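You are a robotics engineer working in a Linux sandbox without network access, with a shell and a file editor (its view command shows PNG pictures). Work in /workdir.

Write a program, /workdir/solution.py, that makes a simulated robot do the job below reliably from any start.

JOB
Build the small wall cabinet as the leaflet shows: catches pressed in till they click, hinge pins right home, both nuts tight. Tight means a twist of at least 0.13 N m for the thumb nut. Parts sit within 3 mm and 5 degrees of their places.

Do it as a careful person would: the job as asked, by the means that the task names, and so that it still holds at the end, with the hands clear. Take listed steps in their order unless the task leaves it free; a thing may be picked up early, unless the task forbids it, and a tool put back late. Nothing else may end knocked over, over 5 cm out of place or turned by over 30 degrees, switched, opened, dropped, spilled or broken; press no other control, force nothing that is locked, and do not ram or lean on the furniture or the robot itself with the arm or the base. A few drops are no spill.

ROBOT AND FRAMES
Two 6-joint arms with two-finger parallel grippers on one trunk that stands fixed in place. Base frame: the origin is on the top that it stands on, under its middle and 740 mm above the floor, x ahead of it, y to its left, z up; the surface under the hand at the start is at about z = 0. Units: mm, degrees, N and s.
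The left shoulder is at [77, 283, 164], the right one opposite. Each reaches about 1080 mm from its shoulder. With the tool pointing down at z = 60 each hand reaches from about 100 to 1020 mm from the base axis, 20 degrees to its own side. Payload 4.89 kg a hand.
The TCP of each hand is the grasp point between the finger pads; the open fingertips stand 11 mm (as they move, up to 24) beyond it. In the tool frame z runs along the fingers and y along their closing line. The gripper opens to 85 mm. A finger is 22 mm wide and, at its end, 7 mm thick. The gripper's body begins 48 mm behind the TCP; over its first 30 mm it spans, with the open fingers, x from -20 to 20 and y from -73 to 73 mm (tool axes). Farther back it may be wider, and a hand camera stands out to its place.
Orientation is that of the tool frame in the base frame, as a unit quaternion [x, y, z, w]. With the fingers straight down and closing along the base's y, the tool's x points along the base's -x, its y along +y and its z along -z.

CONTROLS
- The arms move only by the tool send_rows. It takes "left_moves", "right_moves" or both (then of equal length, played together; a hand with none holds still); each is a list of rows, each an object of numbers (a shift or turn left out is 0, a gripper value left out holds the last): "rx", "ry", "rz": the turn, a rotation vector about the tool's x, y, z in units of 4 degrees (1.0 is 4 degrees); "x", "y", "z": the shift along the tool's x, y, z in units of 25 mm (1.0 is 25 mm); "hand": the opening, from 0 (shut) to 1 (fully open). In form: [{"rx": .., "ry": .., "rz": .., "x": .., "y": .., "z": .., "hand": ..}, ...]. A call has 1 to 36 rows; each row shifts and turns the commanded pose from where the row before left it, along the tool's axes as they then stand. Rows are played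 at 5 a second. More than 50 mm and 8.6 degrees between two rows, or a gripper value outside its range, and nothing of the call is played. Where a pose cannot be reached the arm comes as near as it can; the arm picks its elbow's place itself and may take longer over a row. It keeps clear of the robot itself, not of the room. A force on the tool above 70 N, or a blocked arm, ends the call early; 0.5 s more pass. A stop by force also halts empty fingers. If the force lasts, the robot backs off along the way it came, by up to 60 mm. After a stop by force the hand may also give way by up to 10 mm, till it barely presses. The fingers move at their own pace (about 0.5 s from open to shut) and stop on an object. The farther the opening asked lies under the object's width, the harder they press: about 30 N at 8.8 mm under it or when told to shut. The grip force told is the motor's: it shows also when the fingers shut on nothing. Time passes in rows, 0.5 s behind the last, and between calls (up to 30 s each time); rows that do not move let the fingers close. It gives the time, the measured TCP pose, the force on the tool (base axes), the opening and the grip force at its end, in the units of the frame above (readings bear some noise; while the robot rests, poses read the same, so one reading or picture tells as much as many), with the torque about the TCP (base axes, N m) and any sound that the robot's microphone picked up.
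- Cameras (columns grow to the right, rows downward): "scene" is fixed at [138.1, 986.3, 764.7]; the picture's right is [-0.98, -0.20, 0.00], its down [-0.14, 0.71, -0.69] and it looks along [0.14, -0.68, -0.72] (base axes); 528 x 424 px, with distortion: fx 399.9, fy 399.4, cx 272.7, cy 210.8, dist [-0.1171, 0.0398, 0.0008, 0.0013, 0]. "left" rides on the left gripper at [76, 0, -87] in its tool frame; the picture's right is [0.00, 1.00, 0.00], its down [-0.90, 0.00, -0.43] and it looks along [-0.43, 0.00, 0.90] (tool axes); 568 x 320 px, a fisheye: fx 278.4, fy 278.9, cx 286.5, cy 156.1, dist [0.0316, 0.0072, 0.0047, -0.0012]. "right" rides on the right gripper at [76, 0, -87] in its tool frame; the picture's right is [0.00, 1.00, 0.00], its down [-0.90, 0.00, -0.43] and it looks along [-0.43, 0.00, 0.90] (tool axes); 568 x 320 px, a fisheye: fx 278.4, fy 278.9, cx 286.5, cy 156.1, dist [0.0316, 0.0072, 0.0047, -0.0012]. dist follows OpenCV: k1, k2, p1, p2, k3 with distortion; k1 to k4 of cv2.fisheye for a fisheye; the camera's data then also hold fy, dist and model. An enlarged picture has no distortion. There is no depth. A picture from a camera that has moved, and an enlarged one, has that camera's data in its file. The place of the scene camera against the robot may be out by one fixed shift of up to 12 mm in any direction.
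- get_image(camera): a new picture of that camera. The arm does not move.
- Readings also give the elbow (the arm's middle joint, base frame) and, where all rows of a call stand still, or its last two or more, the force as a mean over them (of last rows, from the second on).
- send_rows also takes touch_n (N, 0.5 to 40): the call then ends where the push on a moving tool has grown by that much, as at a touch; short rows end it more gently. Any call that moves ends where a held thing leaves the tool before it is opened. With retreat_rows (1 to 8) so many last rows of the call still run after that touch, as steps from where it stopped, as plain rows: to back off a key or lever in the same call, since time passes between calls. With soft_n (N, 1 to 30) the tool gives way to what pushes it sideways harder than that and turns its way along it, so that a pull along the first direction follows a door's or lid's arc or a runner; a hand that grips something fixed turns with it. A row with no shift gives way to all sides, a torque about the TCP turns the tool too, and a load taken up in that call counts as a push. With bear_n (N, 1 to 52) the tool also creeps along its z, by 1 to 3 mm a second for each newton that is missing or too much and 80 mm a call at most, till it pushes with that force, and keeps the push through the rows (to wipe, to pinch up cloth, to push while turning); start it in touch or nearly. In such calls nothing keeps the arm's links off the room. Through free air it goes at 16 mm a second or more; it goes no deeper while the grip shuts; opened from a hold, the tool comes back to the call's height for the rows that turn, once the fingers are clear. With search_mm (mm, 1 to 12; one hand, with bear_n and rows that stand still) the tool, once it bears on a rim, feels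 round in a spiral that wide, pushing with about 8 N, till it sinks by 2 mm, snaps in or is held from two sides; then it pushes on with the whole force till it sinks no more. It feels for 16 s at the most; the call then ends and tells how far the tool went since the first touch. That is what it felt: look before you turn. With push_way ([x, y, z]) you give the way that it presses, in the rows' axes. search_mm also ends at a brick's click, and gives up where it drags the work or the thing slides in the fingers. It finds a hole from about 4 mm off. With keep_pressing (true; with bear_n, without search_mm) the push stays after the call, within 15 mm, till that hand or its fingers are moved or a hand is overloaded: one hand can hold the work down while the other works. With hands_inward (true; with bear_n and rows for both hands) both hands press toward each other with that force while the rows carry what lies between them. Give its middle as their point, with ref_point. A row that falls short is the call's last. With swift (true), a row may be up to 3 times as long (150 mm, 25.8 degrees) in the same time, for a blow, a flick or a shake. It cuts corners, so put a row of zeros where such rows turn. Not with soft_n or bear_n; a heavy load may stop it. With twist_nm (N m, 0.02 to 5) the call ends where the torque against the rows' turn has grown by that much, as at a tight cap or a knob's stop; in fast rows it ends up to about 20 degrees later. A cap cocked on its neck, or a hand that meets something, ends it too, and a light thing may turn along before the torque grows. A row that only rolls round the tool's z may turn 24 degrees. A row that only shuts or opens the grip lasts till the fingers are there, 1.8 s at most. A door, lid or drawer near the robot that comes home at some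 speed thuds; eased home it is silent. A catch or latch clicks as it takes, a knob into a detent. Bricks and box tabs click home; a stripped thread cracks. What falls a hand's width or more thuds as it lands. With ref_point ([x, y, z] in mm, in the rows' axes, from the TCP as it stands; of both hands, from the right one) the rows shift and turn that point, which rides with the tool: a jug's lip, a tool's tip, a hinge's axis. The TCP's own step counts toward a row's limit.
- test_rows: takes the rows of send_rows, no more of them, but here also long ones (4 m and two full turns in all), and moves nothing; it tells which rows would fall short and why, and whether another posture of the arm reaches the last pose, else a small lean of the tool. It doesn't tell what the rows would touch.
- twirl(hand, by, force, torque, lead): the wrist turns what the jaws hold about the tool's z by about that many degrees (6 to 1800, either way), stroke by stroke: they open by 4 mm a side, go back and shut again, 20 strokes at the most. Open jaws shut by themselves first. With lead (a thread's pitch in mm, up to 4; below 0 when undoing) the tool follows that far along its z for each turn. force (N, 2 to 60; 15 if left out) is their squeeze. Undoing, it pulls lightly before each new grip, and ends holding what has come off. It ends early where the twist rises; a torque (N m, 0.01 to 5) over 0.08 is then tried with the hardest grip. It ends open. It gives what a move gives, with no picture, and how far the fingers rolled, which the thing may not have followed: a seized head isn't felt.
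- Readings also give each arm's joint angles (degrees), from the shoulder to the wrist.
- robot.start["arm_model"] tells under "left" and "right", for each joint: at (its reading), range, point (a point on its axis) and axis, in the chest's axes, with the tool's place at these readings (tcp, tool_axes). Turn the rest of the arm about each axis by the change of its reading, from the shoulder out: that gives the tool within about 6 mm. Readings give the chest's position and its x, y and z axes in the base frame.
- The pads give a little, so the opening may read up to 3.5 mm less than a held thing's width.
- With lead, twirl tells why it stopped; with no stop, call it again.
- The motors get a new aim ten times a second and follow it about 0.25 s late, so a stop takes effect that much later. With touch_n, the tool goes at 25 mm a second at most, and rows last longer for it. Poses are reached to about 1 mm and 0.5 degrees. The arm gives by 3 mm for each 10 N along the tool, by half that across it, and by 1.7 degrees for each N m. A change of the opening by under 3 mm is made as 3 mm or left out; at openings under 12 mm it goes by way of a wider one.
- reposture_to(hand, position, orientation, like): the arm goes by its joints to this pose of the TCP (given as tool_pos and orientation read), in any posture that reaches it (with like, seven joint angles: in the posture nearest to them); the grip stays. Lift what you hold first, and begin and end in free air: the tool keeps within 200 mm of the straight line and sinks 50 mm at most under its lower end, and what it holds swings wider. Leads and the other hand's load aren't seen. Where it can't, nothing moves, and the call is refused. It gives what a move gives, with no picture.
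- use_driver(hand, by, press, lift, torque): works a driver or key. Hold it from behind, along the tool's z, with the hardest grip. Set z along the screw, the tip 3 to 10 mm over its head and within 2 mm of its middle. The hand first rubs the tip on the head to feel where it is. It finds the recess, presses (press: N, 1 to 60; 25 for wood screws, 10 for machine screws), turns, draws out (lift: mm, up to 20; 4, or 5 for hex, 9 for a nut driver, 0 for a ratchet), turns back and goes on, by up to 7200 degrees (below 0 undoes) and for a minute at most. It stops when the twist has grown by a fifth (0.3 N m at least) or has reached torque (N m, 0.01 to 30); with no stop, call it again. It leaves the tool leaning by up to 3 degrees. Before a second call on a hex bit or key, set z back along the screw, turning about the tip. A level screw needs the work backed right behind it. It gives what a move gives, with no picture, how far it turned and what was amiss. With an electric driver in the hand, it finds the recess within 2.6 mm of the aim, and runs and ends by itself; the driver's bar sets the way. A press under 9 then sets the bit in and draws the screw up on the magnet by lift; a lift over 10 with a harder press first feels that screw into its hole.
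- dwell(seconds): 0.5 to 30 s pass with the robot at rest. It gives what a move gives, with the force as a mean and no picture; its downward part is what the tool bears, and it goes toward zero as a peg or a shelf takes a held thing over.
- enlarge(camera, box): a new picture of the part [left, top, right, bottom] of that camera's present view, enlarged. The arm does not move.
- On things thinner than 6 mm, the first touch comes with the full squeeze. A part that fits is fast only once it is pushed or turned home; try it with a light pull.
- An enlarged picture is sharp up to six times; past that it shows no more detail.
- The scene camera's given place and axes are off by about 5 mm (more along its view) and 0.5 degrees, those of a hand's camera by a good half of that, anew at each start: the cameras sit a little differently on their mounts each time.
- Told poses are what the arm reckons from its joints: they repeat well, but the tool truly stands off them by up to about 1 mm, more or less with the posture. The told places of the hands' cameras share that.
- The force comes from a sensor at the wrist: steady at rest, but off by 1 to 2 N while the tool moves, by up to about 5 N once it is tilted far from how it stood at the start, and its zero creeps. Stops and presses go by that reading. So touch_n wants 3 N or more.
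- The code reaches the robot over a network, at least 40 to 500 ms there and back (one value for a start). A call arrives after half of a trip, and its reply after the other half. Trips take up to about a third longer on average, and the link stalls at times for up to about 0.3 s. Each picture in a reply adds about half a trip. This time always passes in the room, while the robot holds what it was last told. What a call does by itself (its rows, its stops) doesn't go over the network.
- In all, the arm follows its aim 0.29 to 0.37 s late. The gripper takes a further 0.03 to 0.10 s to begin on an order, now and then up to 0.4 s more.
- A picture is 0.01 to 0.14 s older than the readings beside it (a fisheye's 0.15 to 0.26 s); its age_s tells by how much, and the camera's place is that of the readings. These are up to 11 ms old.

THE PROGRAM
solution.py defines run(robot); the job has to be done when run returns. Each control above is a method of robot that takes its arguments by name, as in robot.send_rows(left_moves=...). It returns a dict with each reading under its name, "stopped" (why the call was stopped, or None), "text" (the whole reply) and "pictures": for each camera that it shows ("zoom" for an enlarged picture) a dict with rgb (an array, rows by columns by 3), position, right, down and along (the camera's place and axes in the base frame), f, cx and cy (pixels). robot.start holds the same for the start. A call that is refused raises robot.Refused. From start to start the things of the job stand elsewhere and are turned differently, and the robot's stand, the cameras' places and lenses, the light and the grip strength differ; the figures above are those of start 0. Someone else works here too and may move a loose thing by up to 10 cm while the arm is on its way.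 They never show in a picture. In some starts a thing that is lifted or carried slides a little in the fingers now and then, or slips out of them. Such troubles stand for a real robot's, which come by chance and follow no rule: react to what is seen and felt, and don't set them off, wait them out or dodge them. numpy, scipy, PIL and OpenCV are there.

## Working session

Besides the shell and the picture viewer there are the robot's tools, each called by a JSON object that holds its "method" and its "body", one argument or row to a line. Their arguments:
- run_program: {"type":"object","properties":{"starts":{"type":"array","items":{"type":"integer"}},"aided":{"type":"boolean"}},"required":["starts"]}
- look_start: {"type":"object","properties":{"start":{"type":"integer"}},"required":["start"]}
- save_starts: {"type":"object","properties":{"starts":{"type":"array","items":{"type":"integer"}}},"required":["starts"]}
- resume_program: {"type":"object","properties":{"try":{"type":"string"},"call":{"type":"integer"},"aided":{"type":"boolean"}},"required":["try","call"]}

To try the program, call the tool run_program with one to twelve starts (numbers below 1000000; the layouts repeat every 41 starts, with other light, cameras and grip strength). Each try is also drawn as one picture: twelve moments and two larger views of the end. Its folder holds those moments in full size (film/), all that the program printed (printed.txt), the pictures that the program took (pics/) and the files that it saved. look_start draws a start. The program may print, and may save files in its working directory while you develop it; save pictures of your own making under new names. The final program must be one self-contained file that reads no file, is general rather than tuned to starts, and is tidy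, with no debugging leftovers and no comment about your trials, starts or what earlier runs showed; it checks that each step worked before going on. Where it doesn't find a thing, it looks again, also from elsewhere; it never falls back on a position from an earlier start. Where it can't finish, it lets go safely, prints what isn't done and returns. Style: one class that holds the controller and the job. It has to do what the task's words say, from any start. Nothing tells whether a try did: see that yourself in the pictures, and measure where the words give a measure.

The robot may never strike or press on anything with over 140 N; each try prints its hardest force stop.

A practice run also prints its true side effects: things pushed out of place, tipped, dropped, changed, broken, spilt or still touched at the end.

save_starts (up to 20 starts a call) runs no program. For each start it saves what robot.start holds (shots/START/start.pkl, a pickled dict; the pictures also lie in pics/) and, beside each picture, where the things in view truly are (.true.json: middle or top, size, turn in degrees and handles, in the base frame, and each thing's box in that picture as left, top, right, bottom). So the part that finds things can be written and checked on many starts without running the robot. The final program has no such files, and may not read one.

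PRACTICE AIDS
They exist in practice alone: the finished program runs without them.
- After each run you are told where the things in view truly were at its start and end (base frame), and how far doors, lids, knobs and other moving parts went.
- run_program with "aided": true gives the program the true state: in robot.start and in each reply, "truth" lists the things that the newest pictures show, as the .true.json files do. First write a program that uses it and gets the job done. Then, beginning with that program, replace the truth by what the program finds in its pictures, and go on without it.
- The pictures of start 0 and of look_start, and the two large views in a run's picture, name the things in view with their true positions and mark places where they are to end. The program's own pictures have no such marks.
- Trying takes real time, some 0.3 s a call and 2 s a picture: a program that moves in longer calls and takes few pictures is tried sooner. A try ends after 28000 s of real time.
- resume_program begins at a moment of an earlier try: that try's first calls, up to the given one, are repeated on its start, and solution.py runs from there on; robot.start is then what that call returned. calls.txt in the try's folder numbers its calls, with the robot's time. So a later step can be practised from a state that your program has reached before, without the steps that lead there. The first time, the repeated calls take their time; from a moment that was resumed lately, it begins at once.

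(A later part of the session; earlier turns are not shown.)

View /workdir/view/a.png

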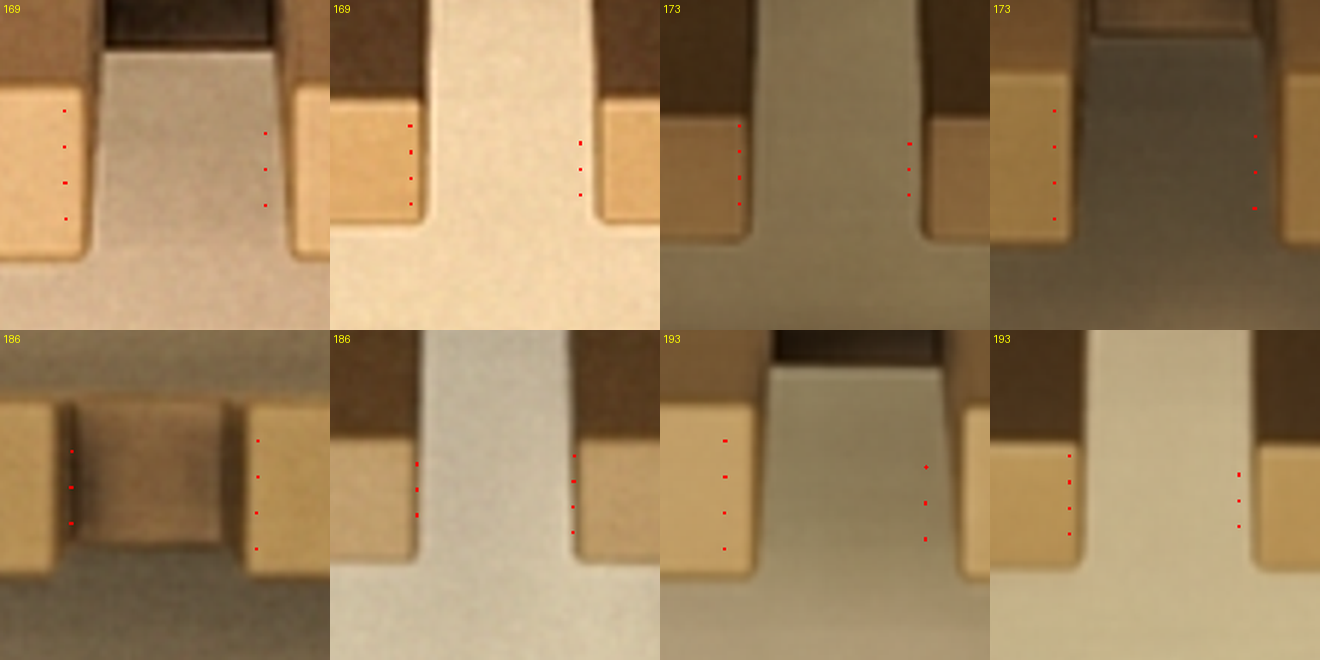

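```bash
cd /workdir && ls && wc -l src/* && cat src/10_head.py src/15_shapes.py
```

```text
ba.py
build.sh
caps.pkl
core.py
dbg.py
dev.py
dev0.py
drops.py
e.py
e1.py
e2.py
e3.py
e4.py
e5.py
e6.py
e7.py
e8.py
ed.py
exp.py
kall.sh
kplot.py
ksim.py
layouts.pkl
lg.sh
ls_shots.py
mkexp.py
mont.py
mounts.pkl
o1.txt
o2.txt
off.py
pb.py
pb2.py
pb3.py
pb4.py
pics
rec.pkl
rp.py
runs
shots
show.py
solution.py
src
src_bak_023
src_bak_028
start0
t.py
t10.py
t11.py
t12.py
t13.py
t14.py
t15.py
t16.py
t17.py
t2.py
t3.py
t4.py
t5.py
t6.py
t7.py
t8.py
t9.py
tools.py
view
x_cam.pkl
x_drop.py
x_probe.py
x_s2.py
x_skip.py
x_small.py
x_tool.pkl
z.py
  108 src/10_head.py
  334 src/15_shapes.py
  300 src/20_motion.py
   33 src/30_vision.py
  145 src/35_fit.py
  273 src/40_find.py
  310 src/50_handle.py
  273 src/60_job.py
   31 src/70_run.py
    4 src/90_main.py
 1811 total
"""Builds the small wall cabinet with two arms and their hand cameras.

Lengths are in mm, angles in degrees. Poses are 4 x 4 matrices in the base frame.
"""
from contextlib import contextmanager, suppress
from functools import lru_cache
from itertools import islice, product
from types import SimpleNamespace

import cv2
import numpy as np
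from scipy.ndimage import gaussian_filter1d
from scipy.spatial.distance import cdist
from scipy.spatial.transform import Rotation

HANDS = ("left", "right")
SIDE = {"left": 1, "right": -1}
OTHER = {"left": "right", "right": "left"}
UP = np.array([0.0, 0.0, 1.0])

# The cabinet in its own frame: x along its length, hinges towards -y, z from the table.
RIM, FLOOR = 85.0, 6.0
GROOVES = (-46.0, 46.0)
NOTCHES = (-108.0, -13.0, 79.0)
NOTCH_FLOOR = 70.0
BLOCKS = ((113.0, 88.0), (-75.0, 88.0))
BLOCK_TOP = 70.5
HINGE_Y, HINGE_Z = -117.0, 85.5
# The door in its own frame: the cabinet's axes, z from its underside.
DOOR_THICK, STUD_TOP = 12.0, 48.0
STUDS = ((-48.0, 90.0), (48.0, 90.0))


def shift(x=0.0, y=0.0, z=0.0):
    T = np.eye(4)
    T[:3, 3] = x, y, z
    return T


def spin(vector):
    """The turn by a rotation vector in degrees."""
    T = np.eye(4)
    T[:3, :3] = Rotation.from_rotvec(vector, degrees=True).as_matrix()
    return T


def frame(point, yaw=0.0):
    return shift(*point) @ spin(UP * yaw)


def inv(T):
    out = np.eye(4)
    out[:3, :3] = T[:3, :3].T
    out[:3, 3] = -T[:3, :3].T @ T[:3, 3]
    return out


def at(T, points):
    return np.asarray(points, float) @ T[:3, :3].T + T[:3, 3]


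def yaw_of(T):
    return np.degrees(np.arctan2(T[1, 0], T[0, 0]))


def turn_between(A, B):
    """The rotation vector from A to B, in A's axes."""
    return Rotation.from_matrix(A[:3, :3].T @ B[:3, :3]).as_rotvec(degrees=True)


def wrap(angle):
    return (angle + 180.0) % 360.0 - 180.0


def norm(v):
    return np.linalg.norm(v, axis=-1)


def unit(v):
    return v / np.maximum(norm(v), 1e-9)[..., None]


def beads(a, b, radius, count):
    """Balls (x, y, z, radius) in a row."""
    return np.c_[np.linspace(a, b, count), np.full(count, float(radius))]


def balls_at(T, balls):
    return np.c_[at(T, balls[:, :3]), balls[:, 3]]


def fingertip(width):
    """How far the fingertips stand beyond the TCP at an opening."""
    return np.sqrt(57.06 ** 2 - (width / 2 - 5.0) ** 2) - 32.85


DOWN = spin((0, 180, 0))
LIE = spin((0, 90, 0))
MOUNT = shift(76, 0, -87) @ spin((0, -25.5, 0)) @ spin((0, 0, 90))
MAST = np.vstack([beads((-3, 0, -20), (-3, 0, 63), 50, 4), beads((8, 0, 30), (-204, 0, 800), 24, 36)])
SLACK = 11.0
PARKING = (75.0, 120.0, 160.0)
# Where the hands look from: first round, and for what is still missing then.
VIEWS = ((("left", (450, 600, 400), 0), ("left", (430, 230, 400), 0), ("left", (330, 520, 380), -80),
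          ("left", (260, 170, 380), -100), ("right", (400, -170, 400), 0), ("right", (400, -560, 380), 0),
          ("right", (300, -380, 380), 60), ("right", (240, -20, 380), 100)),
         (("right", (170, 30, 260), 100), ("right", (200, 290, 260), 80), ("left", (290, 560, 260), -100),
          ("left", (420, 800, 400), 0)))


# An outline is an array of edge points: place, direction of the edge, direction to its brighter side.

def line(a, b, bright, step=3.0):
    a, b = np.asarray(a, float), np.asarray(b, float)
    count = max(1, int(norm(b - a) / step))
    points = a + (b - a) * ((np.arange(count) + 0.5) / count)[:, None]
    return np.c_[points, np.tile(np.r_[unit(b - a), bright], (count, 1))]


def circle(centre, radius, bright, count=24):
    """A level circle that is brighter outside (1) or inside (-1)."""
    angles = np.linspace(0, 2 * np.pi, count, endpoint=False)
    out = np.c_[np.cos(angles), np.sin(angles), np.zeros(count)]
    return np.c_[np.asarray(centre, float) + radius * out, np.cross(UP, out), bright * out]


def oblong(x, y, z, step=3.0):
    """A bright level face with its corners at plus and minus x and y."""
    return np.vstack([line((-x + 1, s * y, z), (x - 1, s * y, z), (0, -s, 0), step) for s in (1, -1)]
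                     + [line((s * x, -y + 1, z), (s * x, y - 1, z), (-s, 0, 0), min(step, y / 8)) for s in (1, -1)])


def flanks(eye, radius, low, high, bright, step=1.5):
    """The two sides of a cylinder round the z axis, as seen from the eye."""
    towards = np.r_[eye[:2], 0] / max(norm(eye[:2]), radius * 1.01)
    cosine = radius / max(norm(eye[:2]), radius * 1.01)
    outs = [cosine * towards + s * np.sqrt(1 - cosine ** 2) * np.cross(UP, towards) for s in (1, -1)]
    return np.vstack([line(radius * out + low * UP, radius * out + high * UP, bright * out, step) for out in outs])


def end_arc(eye, radius, z, facing, bright, count=24):
    """The part of a cylinder's end (facing up: 1, down: -1) that borders on the background."""
    edges = circle((0, 0, z), radius, 1, count)
    side_seen = ((eye - edges[:, :3]) * edges[:, 6:]).sum(1) > 0
    edges[:, 6:] = bright * (edges[:, 6:] + facing * UP)
    return edges[side_seen != ((eye[2] - z) * facing > 0)]


def moved(T, edges):
    return np.c_[at(T, edges[:, :3]), edges[:, 3:6] @ T[:3, :3].T, edges[:, 6:] @ T[:3, :3].T]


def cabinet_outline(eye):
    edges = []
    for s in (1, -1):
        edges += [line((s * 150, -107, RIM), (s * 150, 107, RIM), (-s, 0, 0)),
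                  line((-90, s * 110, RIM), (90, s * 110, RIM), (0, -s, 0)),
                  line((s * 138, -94, RIM), (s * 138, -6, RIM), (s, 0, 0)),
                  line((s * 138, 94, RIM), (s * 138, 6, RIM), (s, 0, 0))]
        for a, b in ((-135, -115), (-101, -52), (-40, -20), (-6, 40), (52, 72), (86, 135)):
            edges.append(line((a, s * 98, RIM), (b, s * 98, RIM), (0, s, 0)))
        for k in (1, -1):
            for x in [x + k * 3.4 for x in GROOVES] + [x + k * 4.4 for x in NOTCHES]:
                edges.append(line((x, s * 99.5, RIM), (x, s * 101.5, RIM), (k, 0, 0), 1))
            edges.append(line((s * 139.5, k * 3.4, RIM), (s * 141.5, k * 3.4, RIM), (0, k, 0), 1))
    return np.vstack(edges)


def finger_outline(width):
    """The fingertips in the tool frame, as the hand's camera sees them against a bright ground."""
    tip, half, edges = fingertip(width) + 0.1, width / 2, []
    for s in (1, -1):
        edges += [line((8.5, s * (half + 1), tip), (8.5, s * (half + 5.5), tip), (0, 0, 1), 0.4),
                  line((10.7, s * (half + 6.6), tip - 6), (10.7, s * (half + 6.6), tip - 14), (0, s, 0), 0.7),
                  line((6, s * half, tip), (-6, s * half, tip), (0, -s, 0), 1.0)]
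    return np.vstack(edges)


def lying(outline):
    """The outline of a round part, with its z axis laid along x."""
    return placed_at(LIE, outline)


def door_outline(eye):
    return oblong(150, 110, DOOR_THICK, 4.0)


def panelled_outline(eye):
    return np.vstack([door_outline(eye), oblong(110, 70, DOOR_THICK, 4.0) * (1, 1, 1, 1, 1, 1, -1, -1, -1)])


def face_outline(eye):
    """The same without the edges that a glimpse of the door's narrow side blurs."""
    edges = panelled_outline(eye)
    outside = ((edges[:, :3] - eye) * edges[:, 6:]).sum(1) / max(eye[2] - DOOR_THICK, 1)
    panel = (np.abs(edges[:, :2]) < (120, 80)).all(1)
    return edges[panel | (outside < -0.01) | (outside > 0.25)]


def placed_at(T, outline):
    """An outline that stands at T in another frame."""
    return lambda eye: moved(T, outline(at(inv(T), eye)))


def knuckle_outline(spans, z):
    """Bright hinge knuckles that reach over these spans of x, on either side."""
    return lambda eye: np.vstack([moved(shift(s * (a + b) / 2, HINGE_Y, z), oblong((b - a) / 2, 4, 4, 1.0))
                                  for a, b in spans for s in (1, -1)])


def corner_outline(side):
    """The door's edges at a hinge, from the hinge's middle."""
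    beside = [line((s * 13, 7, 11.5), (s * 25, 7, 11.5), (0, 1, 0), 0.6) for s in (1, -1)]
    return np.vstack([*beside, line((side * 26, 9, 11.5), (side * 26, 90, 11.5), (-side, 0, 0), 1.5)])


def barrel_outline(eye):
    """The gleam on the cabinet's two knuckles of a hinge."""
    return np.vstack([moved(shift(s * 19, 0, 5.5), oblong(7, 3, 0, 1.0)) for s in (1, -1)])


def barrel_ends(eye):
    ends = lying(lambda eye: np.vstack([end_arc(eye, 6.4, s * 26, s, -1, 90) for s in (1, -1)]))(eye)
    return ends[(np.abs(ends[:, 1]) < 3) & (ends[:, 2] > 0)]


def leaflet_outline(eye):
    return np.vstack([line((0, -207, 0), (0, 207, 0), (1, 0, 0), 6.0),
                      *(line((2, s * 210, 0), (40, s * 210, 0), (0, -s, 0), 2.0) for s in (1, -1))])


def block_outline(eye):
    return circle((0, 0, 0), 4.3, 1, 40)


def shelf_outline(eye):
    edges = oblong(102, 3, 36)
    return np.vstack([edges[np.abs(edges[:, 0]) > 5], slot_outline(eye)[::2]])


def slot_outline(eye):
    return np.vstack([line((s * 3.4, -2, 36), (s * 3.4, 2, 36), (s, 0, 0), 0.4) for s in (1, -1)])


def divider_outline(eye):
    return oblong(142, 3, 29)


def bar_outline(eye):
    return np.vstack([oblong(80, 8, 4), circle((48, 0, 4), 3.7, 1, 12), circle((-48, 0, 4), 3.7, 1, 12)])


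def rail_outline(eye):
    return np.vstack([flanks(eye, 4, -101, 101, -1, 3.0), *(end_arc(eye, 4, s * 102.5, s, -1, 32) for s in (1, -1))])


def pin_outline(eye):
    """Its tip is towards z."""
    shoulder = end_arc(eye, 6, -15.5, 1, -1, 36)
    return np.vstack([flanks(eye, 6, -32.8, -16.5, -1), flanks(eye, 2.5, -12, 29, -1), end_arc(eye, 5.4, -34.65, -1, -1),
                      end_arc(eye, 1, 35.5, 1, -1, 16),
                      shoulder[np.abs(np.cross(unit(eye * (1, 1, 0)), shoulder[:, :3])[:, 2]) > 3]])


def catch_outline(eye):
    """Its magnet is towards z."""
    return np.vstack([flanks(eye, 7, -2, 9, 1, 0.8), flanks(eye, 4, -9.3, -5, 1, 0.8), end_arc(eye, 3.3, -10.5, -1, 1, 16),
                      end_arc(eye, 7, 9.5, 1, 1, 32)])


def magnet_outline(eye):
    return circle((0, 0, 10.5), 5.9, -1, 36)


def stud_outline(eye):
    return flanks(eye, 2.9, DOOR_THICK + 4, STUD_TOP - 2, 1, 1.0)


def gripped_board(length, top):
    """The top edge of a board on both sides of the fingers, against any ground."""
    return lambda eye: np.vstack([line((a * 16, b * 3, top), (a * (length - 1), b * 3, top), (0, 0, 0), 2.0)
                                  for a in (1, -1) for b in (1, -1)]
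                                 + [line((a * length, -2.4, top), (a * length, 2.4, top), (0, 0, 0), 0.3) for a in (1, -1)])


def gripped_spacer(eye):
    return np.vstack([circle((0, 0, 10), 7, 0, 32), circle((0, 0, 10), 3.3, 0, 20), end_arc(eye, 6.95, -10, -1, 0, 48)])


def gripped_nut(eye):
    return end_arc(eye, 9.8, -8.5, -1, 0, 64)


def gripped_catch(eye):
    return circle((0, 0, 9.5), 7, 0, 48)


def spacer_outline(eye):
    return np.vstack([circle((0, 0, 10), 7, -1, 32), circle((0, 0, 10), 3.3, 1, 20)])


def nut_outline(eye):
    return circle((0, 0, 6.5), 8.8, -1, 36)


def lightness(rgb):
    return rgb.mean(-1)


def greenness(rgb):
    return rgb @ np.float32([-0.5, 2, -1])


def redness(rgb):
    return 200 * (rgb[..., 0] - rgb[..., 1]) / (rgb[..., 0] + rgb[..., 1] + 20)


def yellowness(rgb):
    return rgb[..., 0] - rgb[..., 2]


def is_gold(colours):
    body = np.mean(colours([(x, y, 4) for x in range(-32, -17, 2) for y in (-3.5, -2, 0, 2, 3.5)]), 0)
    grounds = [np.median(colours([(x, y, -14) for x in range(-10, 20, 5)]), 0) for y in (-15, 15)]
    return body[2] < 0.55 * body[0] and all(yellowness(body) > yellowness(ground) + 35 for ground in grounds) \
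        and any(ground[2] > 0.6 * ground[0] for ground in grounds)


def is_magnet(colours):
    disc, rim = (np.median(lightness(colours(circle((0, 0, 10), r, 1)[:, :3]))) for r in (2.5, 6.7))
    around = np.median(lightness(colours(circle((0, 0, 0), 15, 1)[:, :3])))
    return disc > 1.7 * rim and rim < 1.15 * around


def is_black(colours):
    body = np.median(colours(circle((-3, 0, 3), 3, 1)[:, :3]), 0)
    ground = colours(circle((0, 0, -6), 17, 1)[:, :3])
    return body.max() < 125 and np.mean(greenness(ground) > 1.3 * greenness(body) + 2) > 0.7


def is_domed(colours):
    middle, edge = (np.median(lightness(colours(circle((0, 0, 8), r, 1)[:, :3]))) for r in (1.5, 5.2))
    return middle > 0.7 * edge


def box(half, centre=(0, 0, 0), turn=(0, 0, 0)):
    return shift(*centre) @ spin(turn), np.array(half, float)


def from_above(tips, width, x=0.0, lean=0.0):
    """A grasp: the tool in the part's frame, shut to `width` along y with the middle of its tips at (x, 0, tips)."""
    return shift(x, 0, tips) @ spin((0, lean, 0)) @ DOWN @ shift(z=-fingertip(width)), width


def leaning(bottom, width, x=0.0, leans=(12, -12, 24, -24, 36, -36, 50, -50, 62, -62)):
    """Grasps with a leaning tool, the lower corner of its tips just above the part's bottom."""
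    return [from_above(bottom + 1 + 11 * abs(np.sin(a)), width, x - 7 * np.cos(a) * np.sign(a), np.degrees(a))
            for a in np.radians(leans)]


def turned(grasps, turns, x=0.0):
    """The grasps, turned about the vertical and shifted along x."""
    return [(shift(x) @ S @ T, width) for T, width in grasps for S in turns]


def kind(outline, shade, heights, boxes, turn=180, step=2.5, scale=2.0, least=0.6, looks=None, count=1,
         pitch=0.0, grasps=(), makeshift=(), alike=(np.eye(4),), rolls=(np.eye(4),), fine=None, gripped=None):
    """What a kind of thing looks like, where it may lie, how big it is and how it is taken."""
    return SimpleNamespace(**locals())


HALF_TURN = [spin(UP * yaw) for yaw in (0, 180)]
ROUND = [spin(UP * yaw) for yaw in range(0, 360, 15)]
ROLLS = [spin((roll, 0, 0)) for roll in (0, 18, -18, 33, -33)]
KINDS = {
    "cabinet": kind(cabinet_outline, lightness, (0.0,),
                    [box((150, 110, 3), (0, 0, 3))] + [box((11, 10, 6), (x, y, BLOCK_TOP - 6)) for x, y in BLOCKS]
                    + [part for s in (1, -1) for part in (box((6, 110, RIM / 2), (s * 144, 0, RIM / 2)),
                                                          box((150, 6, RIM / 2), (0, s * 104, RIM / 2)),
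                                                          box((26, 6.5, 6.5), (s * 124, HINGE_Y, HINGE_Z)))],
                    step=2.0, scale=3.0, least=0.58),
    "door": kind(door_outline, lightness, (30.0,),
                 [box((150, 110, 6), (0, 0, 6))] + [box((3, 3, 18), (x, y, 30)) for x, y in STUDS]
                 + [box((11, 6.5, 6.5), (s * 124, HINGE_Y, 0.5)) for s in (1, -1)], scale=3.5, least=0.55,
                 fine=face_outline,
                 grasps=[grasp for x, y in STUDS for grasp in turned(
                     [from_above(14.0, 6.0)], [frame((x, y, 0), np.degrees(np.arctan2(-x, y))) @ S for S in HALF_TURN])]),
    "leaflet": kind(leaflet_outline, lightness, (0.0,), [box((15, 212, 150), (81, 0, 127), (0, 27, 0)),
                                                         box((60, 212, 60), (130, 0, 60))],
                    turn=0, scale=3.5, least=0.35),
    "rack": kind(None, None, (0.0,), [box((80, 123, 3), (0, 0, 3)), box((5, 123, 11), (62, 0, 11)),
                                      box((5, 123, 11), (-62, 0, 11))]),
    "strip": kind(None, None, (0.0,), [box((200, 20, 5), (0, 0, 5))] + [
        box(half, (s * x, 0, 10 + half[2])) for x, half in ((55, (3, 3, 6)), (143, (3, 8, 7)), (189, (4, 9, 4))) for s in (1, -1)]),
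    "shelf": kind(shelf_outline, lightness, (42.0,), [box((102, 3, 36))], count=2, grasps=[from_above(14.0, 6.0)],
                  alike=HALF_TURN, gripped=gripped_board(102, 36)),
    "divider": kind(divider_outline, lightness, (35.0,), [box((142, 3, 29))], step=2.0, grasps=[from_above(7.0, 6.0)],
                    alike=HALF_TURN, gripped=gripped_board(142, 29)),
    "rail": kind(lying(rail_outline), redness, (22.0, 4.0), [box((102.5, 4, 4))], step=3.0, count=3,
                 grasps=[from_above(-6.5, 8.0)], alike=HALF_TURN),
    "bar": kind(bar_outline, lightness, (4.0, 22.0), [box((80, 8, 4))], step=3.0, least=0.68, pitch=3.0,
                gripped=bar_outline,
                grasps=[from_above(-2.8, 16.0, x) for x in (0, 25, -25, 68, -68)], alike=HALF_TURN,
                makeshift=[grasp for x in (0, 68, -68) for grasp in leaning(-4, 16.0, x)]),
    "pin": kind(lying(pin_outline), yellowness, (24.0, 4.8), [box((9.6, 6, 6), (-25.1, 0, 0)), box((25, 2.5, 2.5), (10, 0, 0))],
                turn=360, step=7.5, scale=1.5, looks=is_gold, count=2, rolls=ROLLS,
                grasps=turned([from_above(-4.0, 12.0)], HALF_TURN[1:], -29.0),
                makeshift=turned([from_above(-5.0, 12.0)] + leaning(-6, 12.0), HALF_TURN, -25.5)
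                + turned([from_above(-3.0, 5.0)], [R @ S for R in ROLLS for S in HALF_TURN], -1.0)),
    "lying catch": kind(lying(catch_outline), greenness, (7.0,), [box((10.5, 7, 7))], turn=360, step=20.0, scale=1.2,
                        least=0.5, looks=is_black, count=2, grasps=leaning(-7, 14.0, 3.5, (50,)),
                        makeshift=[grasp for yaw, width in ((0, 14), (90, 21), (25, 19), (-25, 19), (70, 23), (110, 23))
                                   for grasp in turned([from_above(-5.8, width)] + leaning(-7, width),
                                                       [spin(UP * yaw) @ S for S in HALF_TURN], 3.5 * (width < 20))]),
    "standing catch": kind(magnet_outline, lightness, (12.5, 10.5), [box((7, 7, 10.5))], turn=0, scale=1.0, least=0.73,
                           looks=is_magnet, count=2, grasps=[from_above(-0.5, 14.0, -3.0)], makeshift=leaning(-5, 14.0),
                           alike=ROUND, gripped=gripped_catch),
    "spacer": kind(spacer_outline, lightness, (10.0, 20.0), [box((7, 7, 10))], turn=0, scale=1.0, least=0.68, count=2,
                   grasps=[from_above(-4.0, 14.0)], makeshift=leaning(-9, 14.0), alike=ROUND, gripped=gripped_spacer),
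    "nut": kind(nut_outline, lightness, (8.5, 18.5), [box((9, 9, 8.5))], turn=0, scale=1.0, least=0.68, looks=is_domed,
                count=2, grasps=[from_above(-5.0, 20.0)], makeshift=leaning(-8.5, 20.0), alike=ROUND, gripped=gripped_nut),
}
LARGE_PARTS = ("door", "shelf", "divider", "rail", "bar", "pin")
SMALL_PARTS = ("spacer", "nut", "standing catch", "lying catch")
PARTS = LARGE_PARTS + SMALL_PARTS


@lru_cache(None)
def filling(name):
    """Balls that fill a kind of thing."""
    balls = []
    for centre, half in KINDS[name].boxes:
        radius = min(max(half.min(), 5.0), 10.0)
        steps = [np.linspace(-1, 1, int(np.ceil(h / radius))) * (h - radius) if h > radius + 1 else [0] for h in half]
        points = at(centre, np.reshape(np.meshgrid(*steps), (3, -1)).T)
        balls.append(np.c_[points, np.full(len(points), radius)])
    return np.vstack(balls)


def corners(name, margin=0.0):
    signs = np.reshape(np.meshgrid(*[(-1, 1)] * 3), (3, -1)).T
    return np.vstack([at(centre, signs * (half + (margin, margin, 0))) for centre, half in KINDS[name].boxes])
```

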